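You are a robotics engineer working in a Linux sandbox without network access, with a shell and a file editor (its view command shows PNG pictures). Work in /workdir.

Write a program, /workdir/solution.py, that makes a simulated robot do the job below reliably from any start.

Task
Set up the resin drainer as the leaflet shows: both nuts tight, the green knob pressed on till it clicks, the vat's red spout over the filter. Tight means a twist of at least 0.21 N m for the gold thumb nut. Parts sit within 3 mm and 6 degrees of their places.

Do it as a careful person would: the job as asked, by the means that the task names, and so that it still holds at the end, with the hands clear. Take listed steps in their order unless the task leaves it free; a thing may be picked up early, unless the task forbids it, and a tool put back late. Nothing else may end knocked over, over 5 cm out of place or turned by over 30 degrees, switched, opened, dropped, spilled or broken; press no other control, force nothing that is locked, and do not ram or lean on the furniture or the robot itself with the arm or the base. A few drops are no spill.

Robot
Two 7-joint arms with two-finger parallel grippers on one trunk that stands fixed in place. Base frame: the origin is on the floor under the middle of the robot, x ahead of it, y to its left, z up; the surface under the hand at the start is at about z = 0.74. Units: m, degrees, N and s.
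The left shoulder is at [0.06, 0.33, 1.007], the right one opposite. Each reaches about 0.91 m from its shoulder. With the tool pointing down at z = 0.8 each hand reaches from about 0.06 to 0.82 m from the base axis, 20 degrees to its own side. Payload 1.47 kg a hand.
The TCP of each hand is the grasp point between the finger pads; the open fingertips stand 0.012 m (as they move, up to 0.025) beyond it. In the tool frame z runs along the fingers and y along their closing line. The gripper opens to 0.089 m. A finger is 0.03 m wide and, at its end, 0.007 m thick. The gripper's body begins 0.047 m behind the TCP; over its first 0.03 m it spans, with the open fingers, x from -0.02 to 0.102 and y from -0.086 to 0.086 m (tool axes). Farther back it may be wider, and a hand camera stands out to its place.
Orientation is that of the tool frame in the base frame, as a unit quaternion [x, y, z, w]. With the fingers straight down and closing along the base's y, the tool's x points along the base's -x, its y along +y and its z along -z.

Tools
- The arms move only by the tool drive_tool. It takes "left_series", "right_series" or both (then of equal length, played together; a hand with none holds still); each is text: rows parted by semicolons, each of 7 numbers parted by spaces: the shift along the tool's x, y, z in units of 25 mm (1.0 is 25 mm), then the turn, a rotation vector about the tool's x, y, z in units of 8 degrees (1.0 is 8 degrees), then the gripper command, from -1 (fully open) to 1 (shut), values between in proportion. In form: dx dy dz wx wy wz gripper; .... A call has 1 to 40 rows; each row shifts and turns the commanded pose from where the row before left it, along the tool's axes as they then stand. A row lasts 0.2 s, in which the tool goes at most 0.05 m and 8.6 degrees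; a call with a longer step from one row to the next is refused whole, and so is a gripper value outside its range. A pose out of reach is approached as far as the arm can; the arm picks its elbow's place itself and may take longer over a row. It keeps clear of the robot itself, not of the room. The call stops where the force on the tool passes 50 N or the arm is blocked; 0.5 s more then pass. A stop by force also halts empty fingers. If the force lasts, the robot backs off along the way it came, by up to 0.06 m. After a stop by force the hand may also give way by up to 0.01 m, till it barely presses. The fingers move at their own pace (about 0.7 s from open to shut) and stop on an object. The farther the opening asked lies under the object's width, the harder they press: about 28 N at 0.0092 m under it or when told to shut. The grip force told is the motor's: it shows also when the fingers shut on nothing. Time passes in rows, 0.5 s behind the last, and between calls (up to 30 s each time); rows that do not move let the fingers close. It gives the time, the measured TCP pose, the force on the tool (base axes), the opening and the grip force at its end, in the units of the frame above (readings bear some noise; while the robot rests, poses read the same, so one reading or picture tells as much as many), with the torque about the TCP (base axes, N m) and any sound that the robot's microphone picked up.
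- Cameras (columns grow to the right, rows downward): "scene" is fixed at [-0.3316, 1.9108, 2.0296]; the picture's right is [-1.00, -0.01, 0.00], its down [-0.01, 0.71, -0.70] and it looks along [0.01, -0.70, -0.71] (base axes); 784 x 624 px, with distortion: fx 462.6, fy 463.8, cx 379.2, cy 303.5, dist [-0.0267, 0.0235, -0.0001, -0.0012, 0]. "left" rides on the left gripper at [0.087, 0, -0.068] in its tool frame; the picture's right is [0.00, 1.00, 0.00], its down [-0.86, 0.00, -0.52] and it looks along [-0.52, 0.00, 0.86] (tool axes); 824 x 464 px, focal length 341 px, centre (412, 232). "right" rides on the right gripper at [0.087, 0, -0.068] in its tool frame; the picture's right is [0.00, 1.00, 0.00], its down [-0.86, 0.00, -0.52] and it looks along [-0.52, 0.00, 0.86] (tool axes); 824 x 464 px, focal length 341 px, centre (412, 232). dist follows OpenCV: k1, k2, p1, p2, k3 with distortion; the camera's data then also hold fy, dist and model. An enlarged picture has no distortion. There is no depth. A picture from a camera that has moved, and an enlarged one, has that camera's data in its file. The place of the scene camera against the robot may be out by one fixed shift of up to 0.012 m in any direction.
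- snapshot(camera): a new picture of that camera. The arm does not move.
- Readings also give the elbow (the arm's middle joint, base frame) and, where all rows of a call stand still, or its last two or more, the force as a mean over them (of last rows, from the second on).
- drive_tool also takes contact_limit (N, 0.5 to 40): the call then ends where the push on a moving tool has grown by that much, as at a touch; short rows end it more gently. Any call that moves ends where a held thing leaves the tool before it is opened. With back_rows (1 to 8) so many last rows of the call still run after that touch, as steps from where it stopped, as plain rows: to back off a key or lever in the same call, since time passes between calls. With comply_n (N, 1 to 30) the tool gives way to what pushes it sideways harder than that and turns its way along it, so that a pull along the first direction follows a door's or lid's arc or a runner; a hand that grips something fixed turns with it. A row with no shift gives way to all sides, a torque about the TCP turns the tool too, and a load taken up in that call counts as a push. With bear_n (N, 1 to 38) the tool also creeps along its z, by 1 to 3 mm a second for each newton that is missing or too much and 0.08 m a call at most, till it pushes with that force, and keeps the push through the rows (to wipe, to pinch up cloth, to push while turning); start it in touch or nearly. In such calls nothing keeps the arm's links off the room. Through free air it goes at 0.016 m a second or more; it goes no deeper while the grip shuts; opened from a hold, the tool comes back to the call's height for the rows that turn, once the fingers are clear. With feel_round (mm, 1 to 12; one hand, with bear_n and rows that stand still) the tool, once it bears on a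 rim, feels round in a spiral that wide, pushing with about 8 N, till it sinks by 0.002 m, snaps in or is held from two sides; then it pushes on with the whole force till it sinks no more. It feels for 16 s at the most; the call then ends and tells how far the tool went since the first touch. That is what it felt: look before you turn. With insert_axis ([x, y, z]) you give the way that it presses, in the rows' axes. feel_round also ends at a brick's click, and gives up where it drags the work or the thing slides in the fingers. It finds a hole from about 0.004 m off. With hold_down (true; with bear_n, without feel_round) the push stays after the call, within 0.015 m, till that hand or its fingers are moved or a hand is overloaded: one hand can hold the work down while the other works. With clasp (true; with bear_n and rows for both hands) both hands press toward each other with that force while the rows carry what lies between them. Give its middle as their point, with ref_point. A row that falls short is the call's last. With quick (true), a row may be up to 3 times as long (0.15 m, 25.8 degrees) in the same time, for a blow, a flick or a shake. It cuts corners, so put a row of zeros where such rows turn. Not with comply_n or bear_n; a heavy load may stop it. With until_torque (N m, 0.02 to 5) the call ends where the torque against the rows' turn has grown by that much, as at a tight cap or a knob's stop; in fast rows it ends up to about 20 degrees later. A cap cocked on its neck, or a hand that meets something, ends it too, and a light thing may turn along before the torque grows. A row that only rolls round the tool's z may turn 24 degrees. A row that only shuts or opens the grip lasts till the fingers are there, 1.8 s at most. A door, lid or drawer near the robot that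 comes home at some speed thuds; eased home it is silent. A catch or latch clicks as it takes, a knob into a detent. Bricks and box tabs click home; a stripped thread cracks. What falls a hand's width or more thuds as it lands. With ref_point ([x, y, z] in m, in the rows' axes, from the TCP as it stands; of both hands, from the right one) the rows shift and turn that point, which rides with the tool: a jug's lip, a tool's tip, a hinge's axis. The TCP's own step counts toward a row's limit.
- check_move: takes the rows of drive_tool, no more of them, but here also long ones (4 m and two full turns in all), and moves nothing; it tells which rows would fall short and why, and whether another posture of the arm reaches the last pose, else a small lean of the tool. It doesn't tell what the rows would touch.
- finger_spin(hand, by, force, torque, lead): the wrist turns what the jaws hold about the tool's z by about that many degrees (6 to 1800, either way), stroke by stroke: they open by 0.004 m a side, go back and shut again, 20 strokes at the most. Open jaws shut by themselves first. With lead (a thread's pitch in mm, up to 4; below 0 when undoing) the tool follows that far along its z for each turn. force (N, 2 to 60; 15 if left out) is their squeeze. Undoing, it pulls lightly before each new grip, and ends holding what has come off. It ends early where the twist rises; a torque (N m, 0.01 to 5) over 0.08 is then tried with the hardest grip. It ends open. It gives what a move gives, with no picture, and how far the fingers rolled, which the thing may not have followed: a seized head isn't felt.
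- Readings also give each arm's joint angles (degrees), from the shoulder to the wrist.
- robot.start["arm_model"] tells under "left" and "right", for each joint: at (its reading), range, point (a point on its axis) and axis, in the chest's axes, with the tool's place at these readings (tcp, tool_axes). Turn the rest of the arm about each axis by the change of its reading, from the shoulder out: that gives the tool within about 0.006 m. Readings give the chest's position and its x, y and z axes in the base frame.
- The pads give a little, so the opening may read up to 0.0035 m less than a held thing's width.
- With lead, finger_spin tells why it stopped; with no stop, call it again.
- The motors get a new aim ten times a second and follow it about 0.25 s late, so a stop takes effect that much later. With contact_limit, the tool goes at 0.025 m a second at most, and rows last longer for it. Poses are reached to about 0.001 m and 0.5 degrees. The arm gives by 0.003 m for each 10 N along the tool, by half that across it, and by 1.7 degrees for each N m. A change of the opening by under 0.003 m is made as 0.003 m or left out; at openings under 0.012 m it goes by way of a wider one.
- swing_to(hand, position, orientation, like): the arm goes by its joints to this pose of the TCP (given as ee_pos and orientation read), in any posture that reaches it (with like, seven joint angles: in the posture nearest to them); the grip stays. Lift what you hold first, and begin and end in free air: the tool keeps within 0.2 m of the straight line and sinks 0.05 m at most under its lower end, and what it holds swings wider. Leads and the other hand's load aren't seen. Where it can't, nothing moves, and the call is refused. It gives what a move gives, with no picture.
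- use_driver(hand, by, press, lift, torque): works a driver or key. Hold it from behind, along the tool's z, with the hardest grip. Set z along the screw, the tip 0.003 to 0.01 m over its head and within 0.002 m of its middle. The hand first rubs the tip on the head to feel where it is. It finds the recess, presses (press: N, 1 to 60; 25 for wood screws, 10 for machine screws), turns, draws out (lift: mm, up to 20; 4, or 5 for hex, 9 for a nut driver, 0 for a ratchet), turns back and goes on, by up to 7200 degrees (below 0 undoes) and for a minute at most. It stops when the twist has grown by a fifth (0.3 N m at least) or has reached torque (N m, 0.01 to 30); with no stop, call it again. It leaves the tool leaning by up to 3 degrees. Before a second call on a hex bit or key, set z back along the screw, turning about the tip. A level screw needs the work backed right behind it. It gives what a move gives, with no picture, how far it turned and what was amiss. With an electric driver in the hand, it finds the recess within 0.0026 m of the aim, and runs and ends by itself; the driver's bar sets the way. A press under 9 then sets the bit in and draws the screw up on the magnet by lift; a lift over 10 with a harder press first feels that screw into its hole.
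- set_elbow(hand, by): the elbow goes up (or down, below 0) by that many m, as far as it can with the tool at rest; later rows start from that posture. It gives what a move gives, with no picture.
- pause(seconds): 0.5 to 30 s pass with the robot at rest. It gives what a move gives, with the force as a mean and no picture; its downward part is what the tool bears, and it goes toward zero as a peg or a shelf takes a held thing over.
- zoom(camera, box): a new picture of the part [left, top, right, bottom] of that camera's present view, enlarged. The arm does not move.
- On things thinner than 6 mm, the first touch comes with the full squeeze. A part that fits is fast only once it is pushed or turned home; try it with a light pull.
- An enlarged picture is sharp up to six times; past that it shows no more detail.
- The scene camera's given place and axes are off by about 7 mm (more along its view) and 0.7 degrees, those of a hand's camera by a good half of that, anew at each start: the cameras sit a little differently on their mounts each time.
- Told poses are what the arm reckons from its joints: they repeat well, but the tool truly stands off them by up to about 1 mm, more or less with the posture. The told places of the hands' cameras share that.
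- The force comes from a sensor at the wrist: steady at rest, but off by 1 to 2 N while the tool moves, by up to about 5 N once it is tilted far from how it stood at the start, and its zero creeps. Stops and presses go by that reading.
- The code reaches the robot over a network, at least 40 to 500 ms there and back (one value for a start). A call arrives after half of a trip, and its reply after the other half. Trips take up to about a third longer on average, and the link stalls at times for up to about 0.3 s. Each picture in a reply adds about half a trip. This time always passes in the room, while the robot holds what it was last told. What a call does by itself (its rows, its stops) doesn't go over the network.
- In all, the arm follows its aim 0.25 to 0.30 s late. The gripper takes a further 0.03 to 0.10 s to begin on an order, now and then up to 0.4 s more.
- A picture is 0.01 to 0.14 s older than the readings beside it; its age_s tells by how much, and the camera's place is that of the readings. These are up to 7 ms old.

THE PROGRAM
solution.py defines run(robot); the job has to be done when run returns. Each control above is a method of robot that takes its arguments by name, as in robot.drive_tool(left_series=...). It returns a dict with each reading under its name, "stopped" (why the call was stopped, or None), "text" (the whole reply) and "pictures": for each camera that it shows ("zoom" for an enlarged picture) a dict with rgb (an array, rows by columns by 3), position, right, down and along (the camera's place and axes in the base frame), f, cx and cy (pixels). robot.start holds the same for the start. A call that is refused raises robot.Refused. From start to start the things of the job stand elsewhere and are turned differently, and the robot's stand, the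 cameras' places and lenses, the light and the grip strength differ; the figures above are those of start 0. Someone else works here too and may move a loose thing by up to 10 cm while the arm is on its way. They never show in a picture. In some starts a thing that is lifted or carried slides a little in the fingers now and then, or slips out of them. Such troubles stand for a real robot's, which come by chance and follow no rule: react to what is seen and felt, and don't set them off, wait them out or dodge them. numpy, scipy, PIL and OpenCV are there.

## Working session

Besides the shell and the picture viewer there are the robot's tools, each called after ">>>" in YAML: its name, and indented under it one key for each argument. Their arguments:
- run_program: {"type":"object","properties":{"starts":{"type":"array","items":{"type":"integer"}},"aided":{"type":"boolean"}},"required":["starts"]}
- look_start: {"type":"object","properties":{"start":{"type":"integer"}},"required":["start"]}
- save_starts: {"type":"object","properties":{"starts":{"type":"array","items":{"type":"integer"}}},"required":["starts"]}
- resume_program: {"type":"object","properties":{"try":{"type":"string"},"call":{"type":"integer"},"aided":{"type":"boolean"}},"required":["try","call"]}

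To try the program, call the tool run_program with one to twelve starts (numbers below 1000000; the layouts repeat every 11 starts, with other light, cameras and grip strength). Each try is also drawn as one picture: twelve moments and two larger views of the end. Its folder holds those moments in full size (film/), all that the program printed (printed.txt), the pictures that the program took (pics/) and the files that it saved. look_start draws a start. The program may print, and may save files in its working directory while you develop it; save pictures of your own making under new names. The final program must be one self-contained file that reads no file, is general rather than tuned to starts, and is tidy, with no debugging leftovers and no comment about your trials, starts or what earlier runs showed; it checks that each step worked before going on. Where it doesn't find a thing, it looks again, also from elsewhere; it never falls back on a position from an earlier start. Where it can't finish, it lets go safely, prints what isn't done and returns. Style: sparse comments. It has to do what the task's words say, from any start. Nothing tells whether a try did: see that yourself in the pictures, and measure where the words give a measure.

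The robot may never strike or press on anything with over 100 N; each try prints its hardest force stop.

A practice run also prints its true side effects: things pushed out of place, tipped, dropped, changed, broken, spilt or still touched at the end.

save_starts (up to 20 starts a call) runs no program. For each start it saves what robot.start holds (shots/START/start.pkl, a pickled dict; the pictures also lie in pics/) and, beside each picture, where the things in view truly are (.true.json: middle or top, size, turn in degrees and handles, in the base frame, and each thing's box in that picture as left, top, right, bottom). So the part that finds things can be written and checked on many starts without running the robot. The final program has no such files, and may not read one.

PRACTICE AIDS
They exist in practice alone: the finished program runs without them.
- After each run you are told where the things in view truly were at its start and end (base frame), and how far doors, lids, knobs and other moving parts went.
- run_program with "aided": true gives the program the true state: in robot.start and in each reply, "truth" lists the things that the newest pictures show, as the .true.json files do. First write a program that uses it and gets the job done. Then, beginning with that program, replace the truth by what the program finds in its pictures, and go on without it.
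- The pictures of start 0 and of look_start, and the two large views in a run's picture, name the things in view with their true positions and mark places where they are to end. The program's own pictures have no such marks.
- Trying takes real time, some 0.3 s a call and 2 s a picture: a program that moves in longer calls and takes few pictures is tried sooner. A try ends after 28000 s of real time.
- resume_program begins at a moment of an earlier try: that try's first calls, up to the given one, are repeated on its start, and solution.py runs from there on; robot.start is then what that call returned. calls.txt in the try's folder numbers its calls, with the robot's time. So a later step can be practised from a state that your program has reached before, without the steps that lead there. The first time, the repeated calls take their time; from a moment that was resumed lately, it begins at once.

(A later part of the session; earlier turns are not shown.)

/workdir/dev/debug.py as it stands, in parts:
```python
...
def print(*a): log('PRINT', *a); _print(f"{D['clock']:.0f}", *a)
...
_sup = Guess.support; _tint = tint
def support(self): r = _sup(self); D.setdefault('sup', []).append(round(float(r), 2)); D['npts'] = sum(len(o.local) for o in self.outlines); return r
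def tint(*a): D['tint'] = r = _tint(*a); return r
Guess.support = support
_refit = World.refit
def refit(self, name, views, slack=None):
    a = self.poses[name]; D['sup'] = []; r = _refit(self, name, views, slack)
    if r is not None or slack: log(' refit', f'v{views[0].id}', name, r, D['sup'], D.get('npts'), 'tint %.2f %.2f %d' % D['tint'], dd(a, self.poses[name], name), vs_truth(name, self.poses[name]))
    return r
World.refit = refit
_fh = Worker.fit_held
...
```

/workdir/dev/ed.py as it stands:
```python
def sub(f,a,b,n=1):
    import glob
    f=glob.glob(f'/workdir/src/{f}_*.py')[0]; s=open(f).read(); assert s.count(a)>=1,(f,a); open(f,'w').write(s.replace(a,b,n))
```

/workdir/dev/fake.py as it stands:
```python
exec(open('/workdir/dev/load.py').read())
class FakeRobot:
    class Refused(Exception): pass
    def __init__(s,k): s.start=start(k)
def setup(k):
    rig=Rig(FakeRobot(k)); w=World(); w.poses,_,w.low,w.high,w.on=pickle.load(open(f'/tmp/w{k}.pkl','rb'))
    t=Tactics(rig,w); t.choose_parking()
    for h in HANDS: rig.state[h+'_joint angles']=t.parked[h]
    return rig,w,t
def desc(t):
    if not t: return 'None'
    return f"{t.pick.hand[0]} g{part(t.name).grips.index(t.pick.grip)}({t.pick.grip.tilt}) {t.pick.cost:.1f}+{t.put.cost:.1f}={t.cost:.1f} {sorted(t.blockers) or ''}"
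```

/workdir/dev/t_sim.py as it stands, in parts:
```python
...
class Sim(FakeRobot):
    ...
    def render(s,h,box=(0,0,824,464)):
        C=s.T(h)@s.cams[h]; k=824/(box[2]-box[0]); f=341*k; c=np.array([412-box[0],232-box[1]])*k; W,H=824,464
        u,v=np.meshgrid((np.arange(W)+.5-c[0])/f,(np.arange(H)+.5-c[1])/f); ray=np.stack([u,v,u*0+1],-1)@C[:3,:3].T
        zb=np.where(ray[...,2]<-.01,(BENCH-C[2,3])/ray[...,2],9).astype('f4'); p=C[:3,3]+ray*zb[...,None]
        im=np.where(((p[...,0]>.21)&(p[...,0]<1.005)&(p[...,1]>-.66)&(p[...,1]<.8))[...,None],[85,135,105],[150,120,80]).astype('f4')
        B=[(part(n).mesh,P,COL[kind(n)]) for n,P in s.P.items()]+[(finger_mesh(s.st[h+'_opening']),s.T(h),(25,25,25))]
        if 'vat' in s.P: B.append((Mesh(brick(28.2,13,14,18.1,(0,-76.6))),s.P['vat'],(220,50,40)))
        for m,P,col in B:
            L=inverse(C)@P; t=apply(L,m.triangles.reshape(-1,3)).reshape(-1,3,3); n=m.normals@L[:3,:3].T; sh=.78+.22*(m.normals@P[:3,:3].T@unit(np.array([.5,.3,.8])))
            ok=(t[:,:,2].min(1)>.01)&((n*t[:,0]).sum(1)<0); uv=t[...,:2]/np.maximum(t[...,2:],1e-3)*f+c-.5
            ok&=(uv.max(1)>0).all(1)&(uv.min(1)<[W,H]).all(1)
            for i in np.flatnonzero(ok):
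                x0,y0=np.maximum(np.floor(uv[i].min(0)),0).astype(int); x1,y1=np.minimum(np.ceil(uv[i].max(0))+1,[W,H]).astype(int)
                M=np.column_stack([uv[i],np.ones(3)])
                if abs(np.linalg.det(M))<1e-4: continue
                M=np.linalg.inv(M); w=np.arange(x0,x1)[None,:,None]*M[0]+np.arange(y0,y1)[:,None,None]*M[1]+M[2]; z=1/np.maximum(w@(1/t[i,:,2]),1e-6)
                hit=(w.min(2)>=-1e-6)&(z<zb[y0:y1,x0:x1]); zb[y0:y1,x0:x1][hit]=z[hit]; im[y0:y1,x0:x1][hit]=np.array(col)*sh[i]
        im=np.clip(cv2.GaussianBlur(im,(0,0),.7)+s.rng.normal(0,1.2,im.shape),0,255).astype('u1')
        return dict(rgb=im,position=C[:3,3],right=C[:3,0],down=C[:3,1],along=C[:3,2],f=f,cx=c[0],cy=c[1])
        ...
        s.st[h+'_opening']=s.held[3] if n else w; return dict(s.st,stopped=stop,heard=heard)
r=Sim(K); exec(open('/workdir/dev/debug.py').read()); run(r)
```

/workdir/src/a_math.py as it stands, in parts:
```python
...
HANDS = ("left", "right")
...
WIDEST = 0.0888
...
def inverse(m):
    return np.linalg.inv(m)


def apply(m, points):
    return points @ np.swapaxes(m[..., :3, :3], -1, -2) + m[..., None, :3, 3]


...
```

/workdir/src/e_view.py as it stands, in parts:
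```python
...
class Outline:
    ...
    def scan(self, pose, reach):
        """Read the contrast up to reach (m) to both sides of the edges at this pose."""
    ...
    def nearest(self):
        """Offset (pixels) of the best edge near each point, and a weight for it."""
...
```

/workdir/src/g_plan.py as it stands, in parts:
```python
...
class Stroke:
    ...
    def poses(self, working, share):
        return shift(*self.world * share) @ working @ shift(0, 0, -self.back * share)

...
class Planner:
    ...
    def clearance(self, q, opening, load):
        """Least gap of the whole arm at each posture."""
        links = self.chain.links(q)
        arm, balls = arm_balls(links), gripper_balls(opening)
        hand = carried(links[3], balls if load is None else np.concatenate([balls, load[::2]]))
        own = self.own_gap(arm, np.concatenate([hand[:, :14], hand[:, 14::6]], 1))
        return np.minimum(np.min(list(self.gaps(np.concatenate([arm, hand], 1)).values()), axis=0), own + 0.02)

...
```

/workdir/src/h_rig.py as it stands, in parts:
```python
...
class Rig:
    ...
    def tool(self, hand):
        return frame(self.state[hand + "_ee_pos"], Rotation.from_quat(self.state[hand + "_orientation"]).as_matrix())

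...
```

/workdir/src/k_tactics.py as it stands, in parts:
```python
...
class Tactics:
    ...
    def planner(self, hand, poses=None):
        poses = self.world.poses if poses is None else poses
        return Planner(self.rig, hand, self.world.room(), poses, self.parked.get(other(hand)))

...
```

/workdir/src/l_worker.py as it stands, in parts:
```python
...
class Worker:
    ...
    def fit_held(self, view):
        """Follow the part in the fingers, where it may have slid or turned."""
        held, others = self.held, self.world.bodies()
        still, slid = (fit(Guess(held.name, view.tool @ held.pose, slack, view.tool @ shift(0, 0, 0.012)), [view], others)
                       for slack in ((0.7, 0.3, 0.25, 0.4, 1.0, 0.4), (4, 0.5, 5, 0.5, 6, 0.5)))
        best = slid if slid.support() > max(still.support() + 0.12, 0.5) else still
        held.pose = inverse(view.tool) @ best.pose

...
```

```bash
cd /workdir && grep "find post\|find block\|find spin\|survey" /tmp/sim1/log.txt | head -7 | cut -c1-200; grep "find spin" /tmp/sim4/log.txt | cut -c1-150; grep -A32 "fetch post1" /tmp/sim4/log.txt | grep -v "drive\|swing" | head -22 | cut -c1-150; python3 - <<'E'
exec(open('/workdir/dev/fake.py').read())
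rig,w,t=setup(1); print([ (inverse(w.poses['block'])@w.poses[n])[:3,3]*1000 for n in('post1','post2','scraper')],w.on)
E
```

```text
   0.0  > survey 
  32.4   < find block 0.57 [0.58 0.22 0.76] on None  
  32.4   < find block 0.00  
  32.4   < find post1 0.73 [0.6  0.32 0.83] on None  
  32.4   < find post2 0.00  
  32.4   < find spindle 0.69 [0.8  0.29 0.81] on None  
  32.4  < survey (['block', 'post2', 'scraper'], [[0.0, 0.3, -0.8, 0.1, 0.0, -0.0], [-0.1, 0.3, -0.4, 0.0, 0.0, 0.0]], array([ 0.22, -0.66]), array([1. , 0.8])) [24s]
  26.4   < find spindle 0.00  
  53.4   < find spindle 0.00  
  80.4   < find spindle 0.56 [ 0.67 -0.06  0.81] on None  
 195.8   < find spindle 0.00  
 201.8   < find spindle 0.00  
 204.8   < find spindle 0.00  
 237.2   < find spindle 0.66 [ 0.71 -0.03  0.76] on None  
 412.6   > fetch post1 l g0(0) 0.3+0.7=1.1  to [0.47 0.15]
 419.8     refit v96 post1 True [0.89] 147 tint 0.89 0.00 6 d[-0.2  0.4  0. ] 0.1deg 
 419.8     refit v96 block True [0.69] 327 tint 0.32 0.00 49 d[-0.3  0.2  0. ] 0.0deg 
 419.8     refit v96 post2 True [0.73] 136 tint 0.92 0.00 6 d[ 0.2  0.4 -0. ] 0.3deg 
 422.6     refit v97 post1 True [0.86] 195 tint 0.95 0.00 6 d[ 0.3 -0.4 -0. ] 0.2deg 
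 424.8     refit v98 post1 True [0.88] 182 tint 0.92 0.00 15 d[-0.  -0.1 -0. ] 0.1deg 
 426.0     held v99 post1 [0.81, 0.8] 93 d[-0.  -0.  -0.1] 0.1deg 
 428.4   > insert ==
 431.4     held v100 post1 [0.84, 0.86] 188 d[ 5.4  0.  -0.1] 4.8deg 
 431.4     refit v100 base True [0.59] 180 tint 0.52 0.00 26 d[ 0.4  0.1 -0. ] 0.2deg 
 433.0     held v101 post1 [1.0, 1.0] 229 d[-0.1  0.   0.1] 0.1deg 
 433.0     refit v101 base True [0.5] 90 tint 0.57 0.00 14 d[-0.   0.1  0. ] 0.0deg 
 439.0    < lower height 3.9 off [-0. -0.] 
 440.2    < lower height 3.9 off [ 0. -0.] 
 442.6     held v102 post1 [0.87, 0.87] 201 d[ 0.1 -0.   0. ] 0.1deg 
 442.6     refit v102 base True [0.57] 167 tint 0.54 0.00 23 d[ 0.3 -0.1  0. ] 0.0deg 
 444.2     held v103 post1 [1.0, 1.0] 229 d[-0.1  0.   0.1] 0.1deg 
--
 529.6   > fetch post1 l g2(-15) 0.8+0.3=1.1  to [0.47 0.15]
 536.8     refit v122 post1 True [0.81] 111 tint 0.87 0.00 6 d[ 0.  -1.9  0.1] 0.7deg 
 536.8     refit v122 block True [0.7] 403 tint 0.31 0.00 48 d[0.1 0.5 0. ] 0.0deg 
 536.8     refit v122 post2 True [0.81] 109 tint 0.90 0.00 6 d[-0.  -0.5  0. ] 0.3deg 
[array([-89.717,  45.163,   6.   ]), array([-21.252,  49.468,   6.   ]), array([101.09 , -28.013,   6.   ])] {'leaflet': None, 'cradle': None, 'base': None, 'block': None, 'vat': None, 'post1': 'block', 'post2': 'block', 'scraper': 'block', 'funnel': None, 'knob': None, 'cap': None, 'filter': None, 'spindle': None, 'roll': None, 'bottle': None, 'nut1': None, 'nut2': None}
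```

```bash
cd /workdir && sed -i 's/\[85,135,105\]/[100,135,108]/; s/\[150,120,80\]/[120,100,75]/' dev/t_sim.py && python3 - <<'E'
exec(open('/workdir/dev/ed.py').read())
sub('i','''    def support(self):
        """The share of the visible outline that lies on edges."""
        hits = []
        for outline in self.outlines:
            outline.scan(self.pose, 0.002)
            offset, weight = outline.nearest()
            hits.append(weight * (np.abs(offset) < 1.0 + 0.0006 * outline.scale))
        return np.concatenate(hits).mean() if hits else 0.0
''','''    def support(self, rival=None):
        """The share of the visible outline that lies on edges; with a rival, only where the two differ."""
        hits = [np.zeros(0 if rival is None else 3)]
        for outline in self.outlines:
            outline.scan(self.pose, 0.002)
            offset, weight = outline.nearest()
            near = 1.0 + 0.0006 * outline.scale
            counts = near > 0
            if rival:
                counts = np.abs(((apply(rival.pose, outline.local) - outline.world) * outline.slope).sum(1)) > 1.3 * near
            hits.append((weight * (np.abs(offset) < near))[counts])
        hits = np.concatenate(hits)
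        return hits.sum() / max(len(hits), 1)
''')
sub('l','''        best = slid if slid.support() > max(still.support() + 0.12, 0.5) else still
''','''        best = slid if slid.support(still) > max(still.support(slid) + 0.25, 0.5) else still
''')
s=open('/workdir/dev/debug.py').read().replace("def support(self): r = _sup(self);","def support(self, *a): r = _sup(self, *a);"); open('/workdir/dev/debug.py','w').write(s)
E
grep -B6 -A2 "no free route" /tmp/sim4/log.txt | cut -c1-220; export OMP_NUM_THREADS=1; python3 - <<'E'
exec(open('/workdir/dev/fake.py').read())
for k in (1,4,6):
    rig,w,t=setup(k)
    for h in HANDS:
        p=t.planner(h); q=t.parked[h]; print(k,h,q.round(),rig.chain[h].tool(q)[:3,3],[(p.clearance((q+[0,0,0,0,0,0,d])[None],WIDEST,None)*1000).round()[0] for d in(-20,0,20)])
E
```

```text
  26.4   < find nut2 1.15 [ 0.68 -0.43  0.75] on None  
  26.4  < survey (['spindle'], [[-0.0, 0.3, -0.4, 0.1, -0.0, -0.0], [-0.0, 0.2, -0.2, 0.0, 0.0, 0.0]], array([ 0.22, -0.66]), array([1. , 0.8])) [20s]
  26.4  > search ==== spindle
  29.4   #18 swing r   p [ 270. -400. 1160.] F [0.0, 0.0, 0.0] M [0, 0, 0] w 88.8 0.0 q [1, -46, -10, 121, -7, 104, 31]  
  32.4   #19 swing l   p [ 431.4  404.1 1100. ] F [0.0, 0.0, 0.0] M [0, 0, 0] w 88.8 0.1 q [69, -25, -67, 100, -14, 102, -143]  
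  35.4   #21 swing l   p [ 270.  400. 1160.] F [0.0, 0.0, 0.0] M [0, 0, 0] w 88.8 0.1 q [-4, -46, -7, 121, -5, 104, -30]  
  35.4   PRINT there is no free route for the right arm
  38.4   #23 swing r   p [ 596.  -446.7 1100. ] F [0.0, 0.0, 0.0] M [0, 0, 0] w 88.8 0.0 q [11, 11, -14, 86, -22, 81, 87]  
  41.4   #25 swing r   p [ 709.6 -145.4 1110. ] F [0.0, 0.0, 0.0] M [0, 0, 0] w 88.8 0.0 q [20, 15, -1, 88, -17, 45, 31]  
1 left [ -5. -45.  -6. 121.  -5. 104. 109.] [0.27 0.4  1.16] [np.float64(38.0), np.float64(38.0), np.float64(38.0)]
1 right [ 15. -48. -15. 121. -12. 106. -74.] [ 0.27 -0.4   1.16] [np.float64(37.0), np.float64(37.0), np.float64(37.0)]
4 left [  11.  -48.  -14.  121.  -11.  105. -136.] [0.27 0.4  1.16] [np.float64(37.0), np.float64(37.0), np.float64(37.0)]
4 right [  10.  -47.  -13.  121.  -10.  105. -137.] [ 0.27 -0.4   1.16] [np.float64(37.0), np.float64(37.0), np.float64(37.0)]
6 left [  12.  -47.  -14.  121.  -11.  105. -136.] [0.27 0.4  1.16] [np.float64(37.0), np.float64(37.0), np.float64(37.0)]
6 right [ 15. -48. -16. 121. -12. 106. -74.] [ 0.27 -0.4   1.16] [np.float64(37.0), np.float64(37.0), np.float64(37.0)]
```

```bash
cd /workdir && wc -l src/*.py dev/debug.py && cat src/a_math.py src/d_parts.py
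```

```text
   108 src/a_math.py
    87 src/b_kin.py
   105 src/c_shape.py
   212 src/d_parts.py
   199 src/e_view.py
    71 src/f_clear.py
   207 src/g_plan.py
   120 src/h_rig.py
   192 src/i_fit.py
   212 src/j_world.py
   169 src/k_tactics.py
   279 src/l_worker.py
   180 src/m_job.py
    96 dev/debug.py
  2237 total
import cv2
import numpy as np
from scipy.sparse.csgraph import dijkstra
from scipy.spatial.transform import Rotation

HANDS = ("left", "right")
X, Y, Z = np.eye(3)
BENCH = 0.74
WIDEST = 0.0888
EYE, GAZE = np.array([0.087, 0.0, -0.068]), np.array([-0.52, 0.0, 0.86])


class Trouble(Exception):
    """A step went wrong; the caller looks again and retries."""


class Moved(Trouble):
    """Something is not where the plan had it."""


def other(hand):
    return HANDS[hand == "left"]


# ---------------------------------------------------------------- frames

def spin(i, j, degrees):
    a = np.radians(np.asarray(degrees, float))
    m = np.zeros(a.shape + (4, 4))
    m[...] = np.eye(4)
    m[..., i, i] = m[..., j, j] = np.cos(a)
    m[..., j, i] = np.sin(a)
    m[..., i, j] = -np.sin(a)
    return m


def rot_x(degrees):
    return spin(1, 2, degrees)


def rot_y(degrees):
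    return spin(2, 0, degrees)


def rot_z(degrees):
    return spin(0, 1, degrees)


def shift(x=0.0, y=0.0, z=0.0):
    x, y, z = np.broadcast_arrays(x, y, z)
    m = np.zeros(x.shape + (4, 4))
    m[...] = np.eye(4)
    m[..., 0, 3], m[..., 1, 3], m[..., 2, 3] = x, y, z
    return m


def frame(position, axes):
    m = np.eye(4)
    m[:3, :3], m[:3, 3] = axes, position
    return m


def twist(v):
    return frame(v[:3], Rotation.from_rotvec(v[3:]).as_matrix())


def inverse(m):
    return np.linalg.inv(m)


def apply(m, points):
    return points @ np.swapaxes(m[..., :3, :3], -1, -2) + m[..., None, :3, 3]


def unit(v):
    return v / np.maximum(np.linalg.norm(v, axis=-1, keepdims=True), 1e-12)


def wrap(degrees, period=360.0):
    return (degrees + period / 2) % period - period / 2


def heading(m):
    return np.degrees(np.arctan2(m[1, 0], m[0, 0]))


def lean(m):
    return np.degrees(np.arccos(np.clip(m[2, 2], -1, 1)))


def turn_between(a, b):
    return Rotation.from_matrix(a[:3, :3].T @ b[:3, :3]).as_rotvec()


def apart(a, b):
    return np.linalg.norm(a[:3, 3] - b[:3, 3])


def blend(a, b, s):
    turned = a[:3, :3] @ Rotation.from_rotvec(turn_between(a, b) * s).as_matrix()
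    return frame(a[:3, 3] * (1 - s) + b[:3, 3] * s, turned)


def hand_down(yaw=0.0, pitch=0.0):
    """Tool pointing down, its camera facing toward yaw; pitch lifts the fingers that way."""
    return rot_z(yaw) @ rot_y(180.0 - np.asarray(pitch, float))


# ---------------------------------------------------------------- the kit

def box(dx, dy, low, high, at=(0, 0), corner=0.0, under=np.eye(4)):
    """A solid to keep clear of: (pose, half sizes and corner radius)."""
    return (under @ shift(at[0] / 1000, at[1] / 1000, (low + high) / 2000),
            np.array([dx / 2, dy / 2, (high - low) / 2, corner]) / 1000)


def drum(radius, low, high, at=(0, 0)):
    return box(2 * radius, 2 * radius, low, high, at, radius)


def mm(x=0.0, y=0.0, z=0.0):
    return shift(x / 1000, y / 1000, z / 1000)


class Grip:
    """A way to hold a part: the tool's pose in the part's frame once the fingers are shut on it."""

    def __init__(self, width, low, tilt, cost=0.0, at=np.eye(4), beyond=18.0):
        self.width, self.tilt = width / 1000, tilt
        self.wide, self.loose = min(self.width + 0.016, WIDEST), min(self.width + 0.01, WIDEST)
        self.cost = cost + abs(tilt) / 30
        sin = np.sin(np.radians(tilt))
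        tips = mm(beyond * sin, 0, low + 15 * abs(sin)) @ hand_down(0, tilt)
        self.pose = at @ tips @ shift(0, 0, -fingertip(self.width))


def grips(width, low, tilts, cost=0.0, **place):
    return [Grip(width, low, tilt, cost, **place) for tilt in tilts]


def shallow(width, low):
    """Grips that reach only just past the axis, for a part that lies on its side."""
    return grips(width, low, (45, -45, 55, -55), 1.0, beyond=3)


class Part:
    """symmetry: how many turns about z look alike. rests: its poses on the bench, upright first."""

    def __init__(self, colours, pieces, solids, symmetry=1, holds=(), rests=()):
        mesh = (Mesh if solids else Wire)(*pieces)
        self.colours, self.mesh, self.solids = colours, mesh, solids
        self.symmetry, self.grips = symmetry, list(holds)
        self.round = symmetry > 4
        self.rests = [np.eye(4)]
        for turn in rests:
            x, y, _ = turn[:3, :3] @ mesh.middle
            self.rests.append(shift(-x, -y, -apply(turn, mesh.points)[:, 2].min()) @ turn)
        self.skin, self.facing = mesh.scatter(160)


def hole(radius, z, at):
    return lathe((radius + 0.5, z), (radius, z), (radius, z - 3), at=at)


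def socket(dx, dy, inner_x, inner_y, top, at):
    return stack((0, 0, 14), (dx, dy, 14), (dx, dy, top), (inner_x, inner_y, top), (inner_x, inner_y, 14), at=at)


def ring(outer, inner, top, at):
    return lathe((0, 14), (outer, 14), (outer, top), (inner, top), (inner, 14), at=at)


SLOT, PEG, BOTTLE_RING, SPINDLE_RING = (-118, -40), (-66, -56), (0, -40), (100, -40)
SOCKETS = ((-92, 40), (92, 40))
BLOCK_HOLES = ((-85, 45), (-20, 45))
RAMP = mm(0, -60.0, 9.4) @ rot_x(25)
ROUND = 24
TILTS = (0, 15, -15, 30, -30, 45, -45, -55, 65, -65, -78, 90, -90)
MILD, STEEP = TILTS[:7], (65, -65, 90, -90)
ON_SIDE, HEAD_DOWN = rot_y(-90), rot_y(180)

PARTS = {
    "base": Part(
        ("grey", "black"),
        [brick(280, 160, 0, 14), socket(16, 62, 5.1, 51, 42, SLOT), lathe((0, 14), (13, 14), (13, 23), (0, 23), at=PEG),
         ring(32, 28.5, 26, BOTTLE_RING), ring(30, 16.1, 30, SPINDLE_RING),
         *[socket(32, 32, 20.5, 20.5, 36, at) for at in SOCKETS]],
        [box(280, 160, 0, 14), box(16, 62, 12, 42, SLOT), drum(13, 12, 23, PEG), drum(32, 12, 26, BOTTLE_RING),
         drum(30, 12, 30, SPINDLE_RING), *[box(32, 32, 12, 36, at) for at in SOCKETS]]),
    "block": Part(
        ("wood",),
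        [brick(250, 150, 0, 34), hole(28, 34, (15, -38)), hole(10.4, 34, (-80, -38)), hole(17, 34, (45, 45))],
        [box(250, 150, 0, 34)]),
    "scraper": Part(
        ("orange",),
        [stack((0, 0, 0), (4, 49.5, 0), (4, 49.5, 36), (4, 22, 56), (0, 0, 56)),
         bar((0, 0, 0, 56), (9.2, 17.4, 1, 56), (12.2, 20.4, 2.5, 58), (12.2, 20.4, 2.5, 122),
             (10.7, 18.9, 2, 123.4), (8.2, 16.4, 1, 124), (0, 0, 0, 124))],
        [box(4, 50, 0, 54), box(12, 21, 54, 124)], 2,
        grips(12, 84, TILTS, at=rot_z(90)) + grips(20.4, 84, MILD, 1.5)
        + grips(20.4, 64, (45, -45, 65, -65, 90, -90), 1.5, beyond=-8), [rot_y(-92)]),
    "cap": Part(
        ("red",), [lathe((0, 16), (14.2, 16), (14.2, 0), (16.5, 0), (16.5, 18.2), (0, 18.2))],
        [drum(16.5, 0, 18.2)], ROUND, grips(33, 3.5, TILTS) + shallow(33, 2), [ON_SIDE, HEAD_DOWN]),
    "spindle": Part(
        ("wood",), [lathe((0, 0), (16, 0), (16, 128), (13.2, 132.4), (6, 132.4), (6, 141.4), (4.8, 143.1), (0, 143.1))],
        [drum(16, 0, 132), drum(6, 132, 143)], ROUND,
        grips(32, 88, TILTS, beyond=12) + shallow(32, 72) + grips(32, 58, STEEP, 1, beyond=7), [ON_SIDE]),
    "bottle": Part(
        ("black", "white"), [lathe((0, 0), (27, 0), (27, 70), (13.5, 80), (13.5, 100), (10.1, 100), (10.1, 60))],
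        [drum(27, 0, 72), drum(20, 72, 78), drum(13.5, 78, 100)], ROUND,
        grips(54, 42, TILTS) + grips(27, 82, TILTS, 0.8), [ON_SIDE]),
    "funnel": Part(
        ("blue",),
        [lathe((0, 0), (8.8, 0), (8.8, 18), (15, 18), (15, 21.3), (11.5, 21.3), (30, 45.2), (30, 55.2), (27.6, 55.2),
               (27.6, 46), (8, 21))],
        [drum(9, 0, 18), drum(15, 18, 27), drum(21, 27, 34), drum(26, 34, 40), drum(30, 40, 55)], ROUND,
        grips(60, 38, TILTS) + shallow(60, 33) + grips(30, -8, (65, -65), 1, beyond=7), [rot_y(-65), HEAD_DOWN]),
    "roll": Part(
        ("white",), [lathe((17.4, 0), (29, 0), (29, 110), (17.4, 110), (17.4, 0))], [drum(29, 0, 110)], ROUND,
        grips(58, 72, TILTS) + grips(58, 42, STEEP, 1), [ON_SIDE]),
    "knob": Part(
        ("lime",), [lathe((0, 11), (6.2, 11), (6.2, 0), (20.6, 0), (20.4, 15.8), (11, 18.2), (0, 19))],
        [drum(21, 0, 18)], ROUND, grips(41.5, 3.5, TILTS) + shallow(41.5, 2), [HEAD_DOWN, ON_SIDE]),
    "filter": Part(
        ("pink",),
        [lathe((0, 0), (10, 0), (24, 18), (27, 18), (27, 27), (30.1, 27), (30.1, 38.2), (24.2, 38.2), (24.2, 18.5),
               (0, 5))],
        [drum(18, 0, 10), drum(27, 10, 27), drum(30, 27, 38)], ROUND, grips(60, 29, TILTS), [rot_y(-47), HEAD_DOWN]),
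    "post": Part(
        ("wood", "grey", "black"),
        [brick(19.6, 19.6, 0, 161.8), lathe((0, 161.8), (3.7, 161.8), (3.7, 183), (0, 183), sides=18)],
        [box(20, 20, 0, 162), drum(4, 162, 184)], 4,
        grips(20, 126, TILTS, beyond=7) + grips(20, 85, (45, -45, *STEEP), 1, beyond=-4), [ON_SIDE]),
    "cradle": Part(
        ("yellow",),
        [brick(214, 36, 0, 7.3)] + [piece for s in (1, -1) for piece in (
            hole(4.5, 7.3, (s * 92, 0)), brick(5, 27, 7.3, 55, (s * 49.5, 0)),
            slab([(-60, 0), (45, 0), (45, 58.3), (-60, 9.4)], s * 28.5, 13),
            slab([(-74, 0), (-60, 0), (-60, 9.4), (-65.8, 20), (-74, 18.5)], s * 28.5, 13))],
        [box(214, 36, 0, 7.3)] + [solid for s in (1, -1) for solid in (
            box(5, 27, 0, 55, (s * 49.5, 0)), box(13, 14, 0, 20, (s * 28.5, -67)),
            box(13, 35, 0, 25, (s * 28.5, -42.5)), box(13, 35, 0, 42, (s * 28.5, -7.5)),
            box(13, 35, 0, 58, (s * 28.5, 27.5)))], 1,
        [grip for yaw in (90, 270) for grip in grips(70, 14, MILD, at=mm(0, 32) @ rot_z(yaw), beyond=0)]
        + [grip for yaw in (0, 180) for grip in grips(36, 2.5, (0,), 1.0, at=rot_z(yaw))]
        + [grip for yaw in (90, 270) for s in (1, -1)
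           for grip in grips(13, 22, MILD, 1.5, at=mm(s * 28.5, 30) @ rot_z(yaw), beyond=0)]),
    "nut": Part(
        ("wood", "yellow", "orange"), [lathe((4, 0), (8, 0), (8, 5), (13.9, 5), (13.9, 14.3), (4, 14.3), (4, 0))],
        [drum(14, 0, 14)], ROUND, grips(27.3, 5, TILTS) + shallow(27.3, 2), [ON_SIDE]),
    "vat": Part(
        ("black", "grey"),
        [stack((0, 0, 0), (92, 140, 0), (92, 140, 27.2), (68, 116, 27.2), (68, 116, 3.3), (0, 0, 3.3)),
         brick(28, 13, 14, 18, (0, -76.5))],
        [box(92, 140, 0, 3.3), box(26, 13, 12, 22, (0, -76.5))]
        + [solid for s in (1, -1) for solid in (box(12, 140, 0, 27, (s * 40, 0)), box(92, 12, 0, 27, (0, s * 64)))], 1,
        [grip for yaw in (0, 180) for grip in grips(12, 7, (0, 15, -15), 0.5, at=mm(0, 64) @ rot_z(yaw), beyond=0)]
        + [grip for yaw in (90, 270) for s in (1, -1) for y, cost in ((30, 0.2), (0, 0), (-30, 0.2)) for grip in grips(
            12, 7, (0, 25, -25, 45, -45, 55, -55), cost, at=mm(s * 40, y) @ rot_z(yaw), beyond=0)],
        [HEAD_DOWN]),
    "leaflet": Part(
        ("white",), [slab([(-100, 2), (-98, 2), (50, 260), (48, 260)], 0, 421)],
        [box(430, 20, 0, 308, under=mm(0, -97) @ rot_x(-29.5)), box(430, 200, 0, 25), box(430, 130, 0, 140, (0, 35))]),
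    "fingers": Part(
        ("black",),
        [np.array(line) * [1, s, 1] for s in (1, -1) for line in (
            [(-14.4, 44.45, -25), (-14.4, 44.45, 10.9), (13, 44.45, 10.9)],
            [(14.25, 47, 11.4), (14.25, 52.4, 11.4), (14.25, 52.4, 0)], [(12.2, 55.2, -4), (12.2, 55.2, -23)])], []),
}


class Seat:
    """A part's place on its parent, how deep it goes in (mm), and its play there (mm and degrees)."""

    def __init__(self, parent, at, depth, play):
        self.parent, self.at, self.depth, self.play = parent, at, depth / 1000, play


SEATS = {
    "cap": Seat("base", mm(*PEG, 14), 9, (1, 1, 0.5, 0.5, 0.5, 0)),
    "scraper": Seat("base", mm(*SLOT, 14), 28, (0.5, 0.7, 0.5, 1.5, 1.5, 1)),
    "bottle": Seat("base", mm(*BOTTLE_RING, 14), 12, (1, 1, 0, 0, 0, 0)),
    "spindle": Seat("base", mm(*SPINDLE_RING, 14), 16, (0.4, 0.4, 0, 0.6, 0.6, 0)),
    "funnel": Seat("bottle", mm(z=82), 18, (1, 1, 0.3, 0.7, 0.7, 0)),
    "roll": Seat("spindle", mm(z=16), 127, (1, 1, 0.3, 0.4, 0.4, 0)),
    "filter": Seat("funnel", mm(z=28), 27, (0.7, 0.7, 0.3, 0.7, 0.7, 0)),
    "knob": Seat("spindle", mm(z=132.4), 11, (1, 1, 0.5, 0, 0, 0)),
    "post1": Seat("base", mm(*SOCKETS[0], 14), 22, (0.3, 0.3, 0, 0.8, 0.8, 1.2)),
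    "post2": Seat("base", mm(*SOCKETS[1], 14), 22, (0.3, 0.3, 0, 0.8, 0.8, 1.2)),
    "cradle": Seat("base", mm(0, 40, 176), 21, (2, 2, 0.5, 0.8, 0.3, 1.2)),
    "nut1": Seat("cradle", mm(-92, 0, 7.3), 14, (1, 1, 0.5, 0, 0, 0)),
    "nut2": Seat("cradle", mm(92, 0, 7.3), 14, (1, 1, 0.5, 0, 0, 0)),
    "vat": Seat("cradle", RAMP @ mm(0, 70, 0), 25, (1, 2, 0.4, 0.4, 0.4, 1)),
}
STUD, THREAD, LEAD, SPOUT = np.array([0, 0, 0.183]), 0.008, 0.00125, np.array([0, -0.0765, 0.018])


def kind(name):
    return name.rstrip("12")


def part(name):
    return PARTS[kind(name)]


def alike(name, pose):
    """All poses of the thing that come to the same."""
    count = part(name).symmetry
    return pose @ rot_z(np.arange(count) * 360 / count)


def middle(name, pose):
    return apply(pose, part(name).mesh.middle[None])[0]


def skin_balls(name, pose):
    return np.column_stack([apply(pose, part(name).skin), np.full(len(part(name).skin), 0.002)])
```

```bash
cd /workdir && cat src/h_rig.py src/m_job.py
```

```text
# ---------------------------------------------------------------- the robot

class Rig:
    """The robot's calls, in terms of poses."""

    def __init__(self, robot):
        self.robot, self.state = robot, dict(robot.start)
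        chest = frame(self.state["chest position"], np.array(self.state["chest axes"]).T)
        self.chain = {hand: Chain(self.state["arm_model"][hand], chest) for hand in HANDS}
        self.lens = {hand: Lens() for hand in HANDS}
        self.asked = {hand: self.opening(hand) for hand in HANDS}
        self.heard, self.last = "", {}

    def call(self, name, **arguments):
        try:
            reply = getattr(self.robot, name)(**arguments)
        except self.robot.Refused as refusal:
            raise Trouble(f"{name} was refused: {refusal}") from None
        self.state.update(reply)
        self.heard += str(reply.get("heard") or "")
        return reply

    def tool(self, hand):
        return frame(self.state[hand + "_ee_pos"], Rotation.from_quat(self.state[hand + "_orientation"]).as_matrix())

    def joints(self, hand):
        return np.array(self.state[hand + "_joint angles"], float)

    def opening(self, hand):
        return float(self.state[hand + "_opening"])

    def force(self, hand):
        return np.array(self.state[hand + "_ft_force"], float)

    def twist_about(self, hand, centre):
        """The torque on the tool about the upright through a point."""
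        return self.state[hand + "_moment"][2] + np.cross(self.tool(hand)[:3, 3] - centre, self.force(hand))[2]

    def clicked(self):
        return "snap" in self.heard or "click" in self.heard

    def balls(self, hand, joints=None, every=1):
        links = self.chain[hand].links(self.joints(hand) if joints is None else joints)
        return np.concatenate([arm_balls(links), carried(links[3], gripper_balls(WIDEST)[::every])])

    def view(self, hand, picture):
        return View(picture, self.lens[hand], self.tool(hand), self.opening(hand), self.balls(other(hand)))

    def snapshot(self, hand):
        self.last[hand] = self.view(hand, self.call("snapshot", camera=hand)["pictures"][hand])
        return self.last[hand]

    def zoom(self, hand, point, half):
        """An enlarged picture of what lies within half (m) of a point, in the view that the hand has now."""
        last = self.last[hand]
        uv, depth = last.project(apply(last.tool @ inverse(self.tool(hand)), point[None])[0])
        size = np.clip(half * last.f / depth, last.size[1] / 11, last.size[1] / 2) * last.size / last.size[1]
        centre = np.clip(uv, size, last.size - size)
        box = [int(v) for v in (*centre - size, *centre + size)]
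        return self.view(hand, self.call("zoom", camera=hand, box=box)["pictures"]["zoom"])

    def rows(self, hand, steps, **options):
        """Play (shift, turn) steps, given along the tool's axes."""
        grip = np.clip(1 - 2 * self.asked[hand] / WIDEST, -1, 1)
        text = ";".join(" ".join(f"{v:.4f}" for v in (*step[:3] / 0.025, *np.degrees(step[3:]) / 8, grip))
                        for step in np.asarray(steps, float))
        return self.call("drive_tool", **{hand + "_series": text}, **options)

    def drive(self, hand, *goals, speed=0.1, rest=0, **options):
        """Straight lines through the goals."""
        here, steps = self.tool(hand), []
        for goal in goals:
            turn = turn_between(here, goal)
            count = int(max(apart(here, goal) / (0.2 * speed), np.degrees(np.linalg.norm(turn)) / 5)) + 1
            for k in range(count):
                along = blend(here, goal, k / count)[:3, :3].T @ (goal[:3, 3] - here[:3, 3])
                steps.append(np.concatenate([along, turn]) / count)
            here = goal
        steps += [np.zeros(6)] * rest
        for first in range(0, len(steps), 40):
            reply = self.rows(hand, steps[first:first + 40], **options)
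            if reply["stopped"]:
                break
        return reply

    def circle(self, hand, centre, degrees, rise, step=None, **options):
        """Turn the tool about the upright through centre. Tells how far it went, and whether it was stopped."""
        start = self.tool(hand)
        upright = lean(start) > 177 and np.linalg.norm(start[:2, 3] - centre[:2]) < 0.003
        count = int(abs(degrees) / (step or (18 if upright else 7))) + 1
        if upright:
            row = np.array([0, 0, -rise, 0, 0, -np.radians(degrees)]) / count
        else:
            move = inverse(start) @ shift(*centre + Z * rise / count) @ rot_z(degrees / count) @ shift(*-centre) @ start
            row = np.concatenate([move[:3, 3], turn_between(np.eye(4), move)])
        for first in range(0, count, 40):
            stopped = self.rows(hand, [row] * min(40, count - first), **options)["stopped"]
            if stopped:
                break
        went = heading(self.tool(hand) @ inverse(start))
        return degrees / 2 + wrap(went - degrees / 2), bool(stopped)

    def jaws(self, hand, opening):
        self.asked[hand] = min(opening, WIDEST)
        return self.rows(hand, np.zeros((1, 6)))

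    def swing(self, hand, goal):
        """To a posture, in legs short enough for the arm to keep to the line in joint space."""
        chain, start = self.chain[hand], self.joints(hand)
        path = chain.tool(start + (goal - start) * np.linspace(0, 1, 21)[:, None])[:, :3, 3]
        line = path[0] + (path[-1] - path[0]) * np.linspace(0, 1, 21)[:, None]
        if np.linalg.norm(path - line, axis=1).max() > 0.14 or path[:, 2].min() < min(path[[0, -1], 2]) - 0.03:
            self.swing(hand, (start + goal) / 2)
            return self.swing(hand, goal)
        pose = chain.tool(goal)
        reply = self.call("swing_to", hand=hand, position=pose[:3, 3].tolist(), like=goal.tolist(),
                          orientation=Rotation.from_matrix(pose[:3, :3]).as_quat().tolist())
        if reply["stopped"]:
            raise Trouble(f"the {hand} arm stopped: {reply['stopped']}")
        return reply
# ---------------------------------------------------------------- the job

TIGHT = 0.28
FASTENED = ("knob", "nut1", "nut2")


class Job(Worker):
    def __init__(self, robot):
        super().__init__(robot)
        self.fast, self.checked = set(), {}

    def done(self, name):
        return name in self.world.placed and (name in self.fast or name not in FASTENED)

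    def next_part(self):
        return next((name for name in ORDER if not self.done(name)), None)

    def fetch(self, transfer, fixed=()):
        """Clear the way for a transfer, or if it is clear take the part. Tells whether it is in the hand."""
        name, pick = transfer.name, transfer.pick
        if transfer.blockers:
            self.set_aside(min(transfer.blockers, key=ORDER.index), (*fixed, name))
            return False
        key = (kind(name), pick.hand, pick.grip)
        self.tactics.shunned[key] = self.tactics.shunned.get(key, 0) + 0.5
        self.pick(name, pick)
        return True

    def set_aside(self, name, fixed=(), transfer=None):
        transfer = transfer or self.tactics.to_spot(name, fixed)
        if not transfer:
            self.world.lose(name, self.world.poses[name])
            raise Trouble(f"the {kind(name)} can't be taken where it seems to be")
        if self.fetch(transfer, fixed):
            self.set_down(alike(name, transfer.goal))

    def boxed_in(self, name):
        """A later part that could not be taken any more once this one is in place."""
        world, tactics = self.world, self.tactics
        others = [later for later in world.loose() if later != name]
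        for later in others:
            if apart(self.checked.get(later, np.eye(4)), world.poses[later]) > 0.01:
                if tactics.reachable(later, *tactics.future(later)):
                    self.checked[later] = world.poses[later]
                elif (not tactics.reachable(later, {**world.poses, name: world.seat(name)}, others)
                      and tactics.reachable(later, world.poses, world.loose())):
                    return later

    def install(self, name):
        world, tactics = self.world, self.tactics
        twin = kind(name) + "2"
        if twin != name and twin in world.loose():
            first = tactics.to_seat(name)
            world.swap(name, twin)
            if cheapest([first, tactics.to_seat(name)]) is first:
                world.swap(name, twin)
        early = self.boxed_in(name)
        if early:
            self.checked[early] = world.poses[early]
            return self.set_aside(early)
        direct = tactics.to_seat(name)
        if not direct or direct.cost > 6:
            staged = tactics.to_spot(name, limit=direct.cost - 3 if direct else np.inf)
            if staged or not direct:
                return self.set_aside(name, (), staged)
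        if self.fetch(direct):
            self.insert()

    def press_knob(self):
        rig, world = self.rig, self.world
        way = self.tactics.press(world.poses["knob"] @ mm(z=19))
        if not way:
            raise Trouble("the knob can't be pressed from any side")
        offset = inverse(world.poses["knob"]) @ way.pose
        self.travel(way.hand, way.joints, 0.0)
        self.look(way.hand, "base", "roll", "knob")
        goal, rig.heard = world.poses["knob"] @ offset, ""
        rig.drive(way.hand, shift(0, 0, 0.005) @ goal, contact_limit=5)
        for force in (16, 26, 36):
            rig.drive(way.hand, shift(0, 0, -0.03) @ goal, speed=0.008, contact_limit=force)
            if rig.clicked():
                self.fast.add("knob")
                break
        rig.drive(way.hand, way.go.poses(goal, 1), speed=0.06)
        if "knob" not in self.fast:
            raise Trouble("the knob has not clicked")
        self.confirm(way.hand, "knob")

    def screw(self, name):
        """Run a nut down stroke by stroke, then tighten it while reading the twist."""
        rig, world = self.rig, self.world
        way, sweep = self.tactics.wrench(name)
        if not way:
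            raise Trouble("the nut can't be turned from any side")
        hand, grip = way.hand, way.grip
        world.poses[name] = shift(*world.poses[name][:3, 3])
        way.pose = shift(*(world.poses[name] - world.seat(name))[:3, 3]) @ way.pose
        offset = inverse(world.poses[name]) @ way.pose
        self.reach(name, way)
        try:
            turned = 0.0
            while turned < 4000:
                nut, rest = world.poses[name], world.seat(name)[2, 3]
                rig.drive(hand, nut @ offset, speed=0.02)
                rig.jaws(hand, grip.width - 0.015)
                if abs(rig.opening(hand) - grip.width) > 0.003:
                    raise Trouble("the fingers did not close properly on the nut")
                sink = min(LEAD * sweep / 360, max(0.0, nut[2, 3] - rest))
                went, firm = rig.circle(hand, nut[:3, 3], -sweep, -sink, until_torque=0.12)
                if firm:
                    more, twist_now = self.tighten(hand, nut[:3, 3], sweep + went)
                    went += more
                    if twist_now >= TIGHT:
                        self.fast.add(name)
                        return
                turned -= went
                rig.jaws(hand, grip.loose)
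                rig.circle(hand, nut[:3, 3], -went, 0.0)
                world.poses[name] = shift(0, 0, sink * went / sweep) @ nut
                self.look(hand, "cradle", name)
            raise Trouble("the nut does not get tight")
        finally:
            rig.jaws(hand, grip.loose)
            rig.drive(hand, way.go.poses(rig.tool(hand), 1), speed=0.06)

    def tighten(self, hand, centre, room):
        """Turn on in small steps till the twist is enough or the stroke ends. Tells the turn and the twist."""
        rig, went, twist_now = self.rig, 0.0, 0.0
        zero = rig.twist_about(hand, centre)
        while twist_now < TIGHT and room + went > 2:
            went += rig.circle(hand, centre, -min(room + went, 4 if twist_now > 0.1 else 8), 0.0, step=2)[0]
            twist_now = rig.twist_about(hand, centre) - zero
        return went, twist_now

    def step(self):
        """Do the next thing that needs doing."""
        world, name = self.world, self.next_part()
        self.fast &= world.placed
        if self.held:
            self.put_away()
        elif world.lost:
            self.search(min(world.lost, key=SEARCH_ORDER.index))
        elif name not in world.placed:
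            self.install(name)
        elif name == "knob":
            self.press_knob()
        else:
            self.screw(name)

    def work(self):
        mishaps = {}
        self.survey()
        while self.next_part():
            name = self.next_part()
            try:
                self.step()
                mishaps[name] = mishaps.get(name, 0) + 0.5
            except Trouble as trouble:
                print(f"{trouble}; trying again")
                mishaps[name] = mishaps.get(name, 0) + (0.5 if isinstance(trouble, Moved) else 1)
            if mishaps[name] > 10:
                return

    def finish(self):
        """Let go of whatever is held and bring the hands clear."""
        for action in [self.put_away] * bool(self.held) + [lambda hand=hand: self.park(hand) for hand in HANDS]:
            try:
                action()
            except Trouble as trouble:
                print(trouble)


def run(robot):
    job = Job(robot)
    try:
        job.work()
    finally:
        job.finish()
        missing = [name for name in ORDER if not job.done(name)]
        print("Not done: " + ", ".join(missing) if missing else "The drainer is set up.")
```

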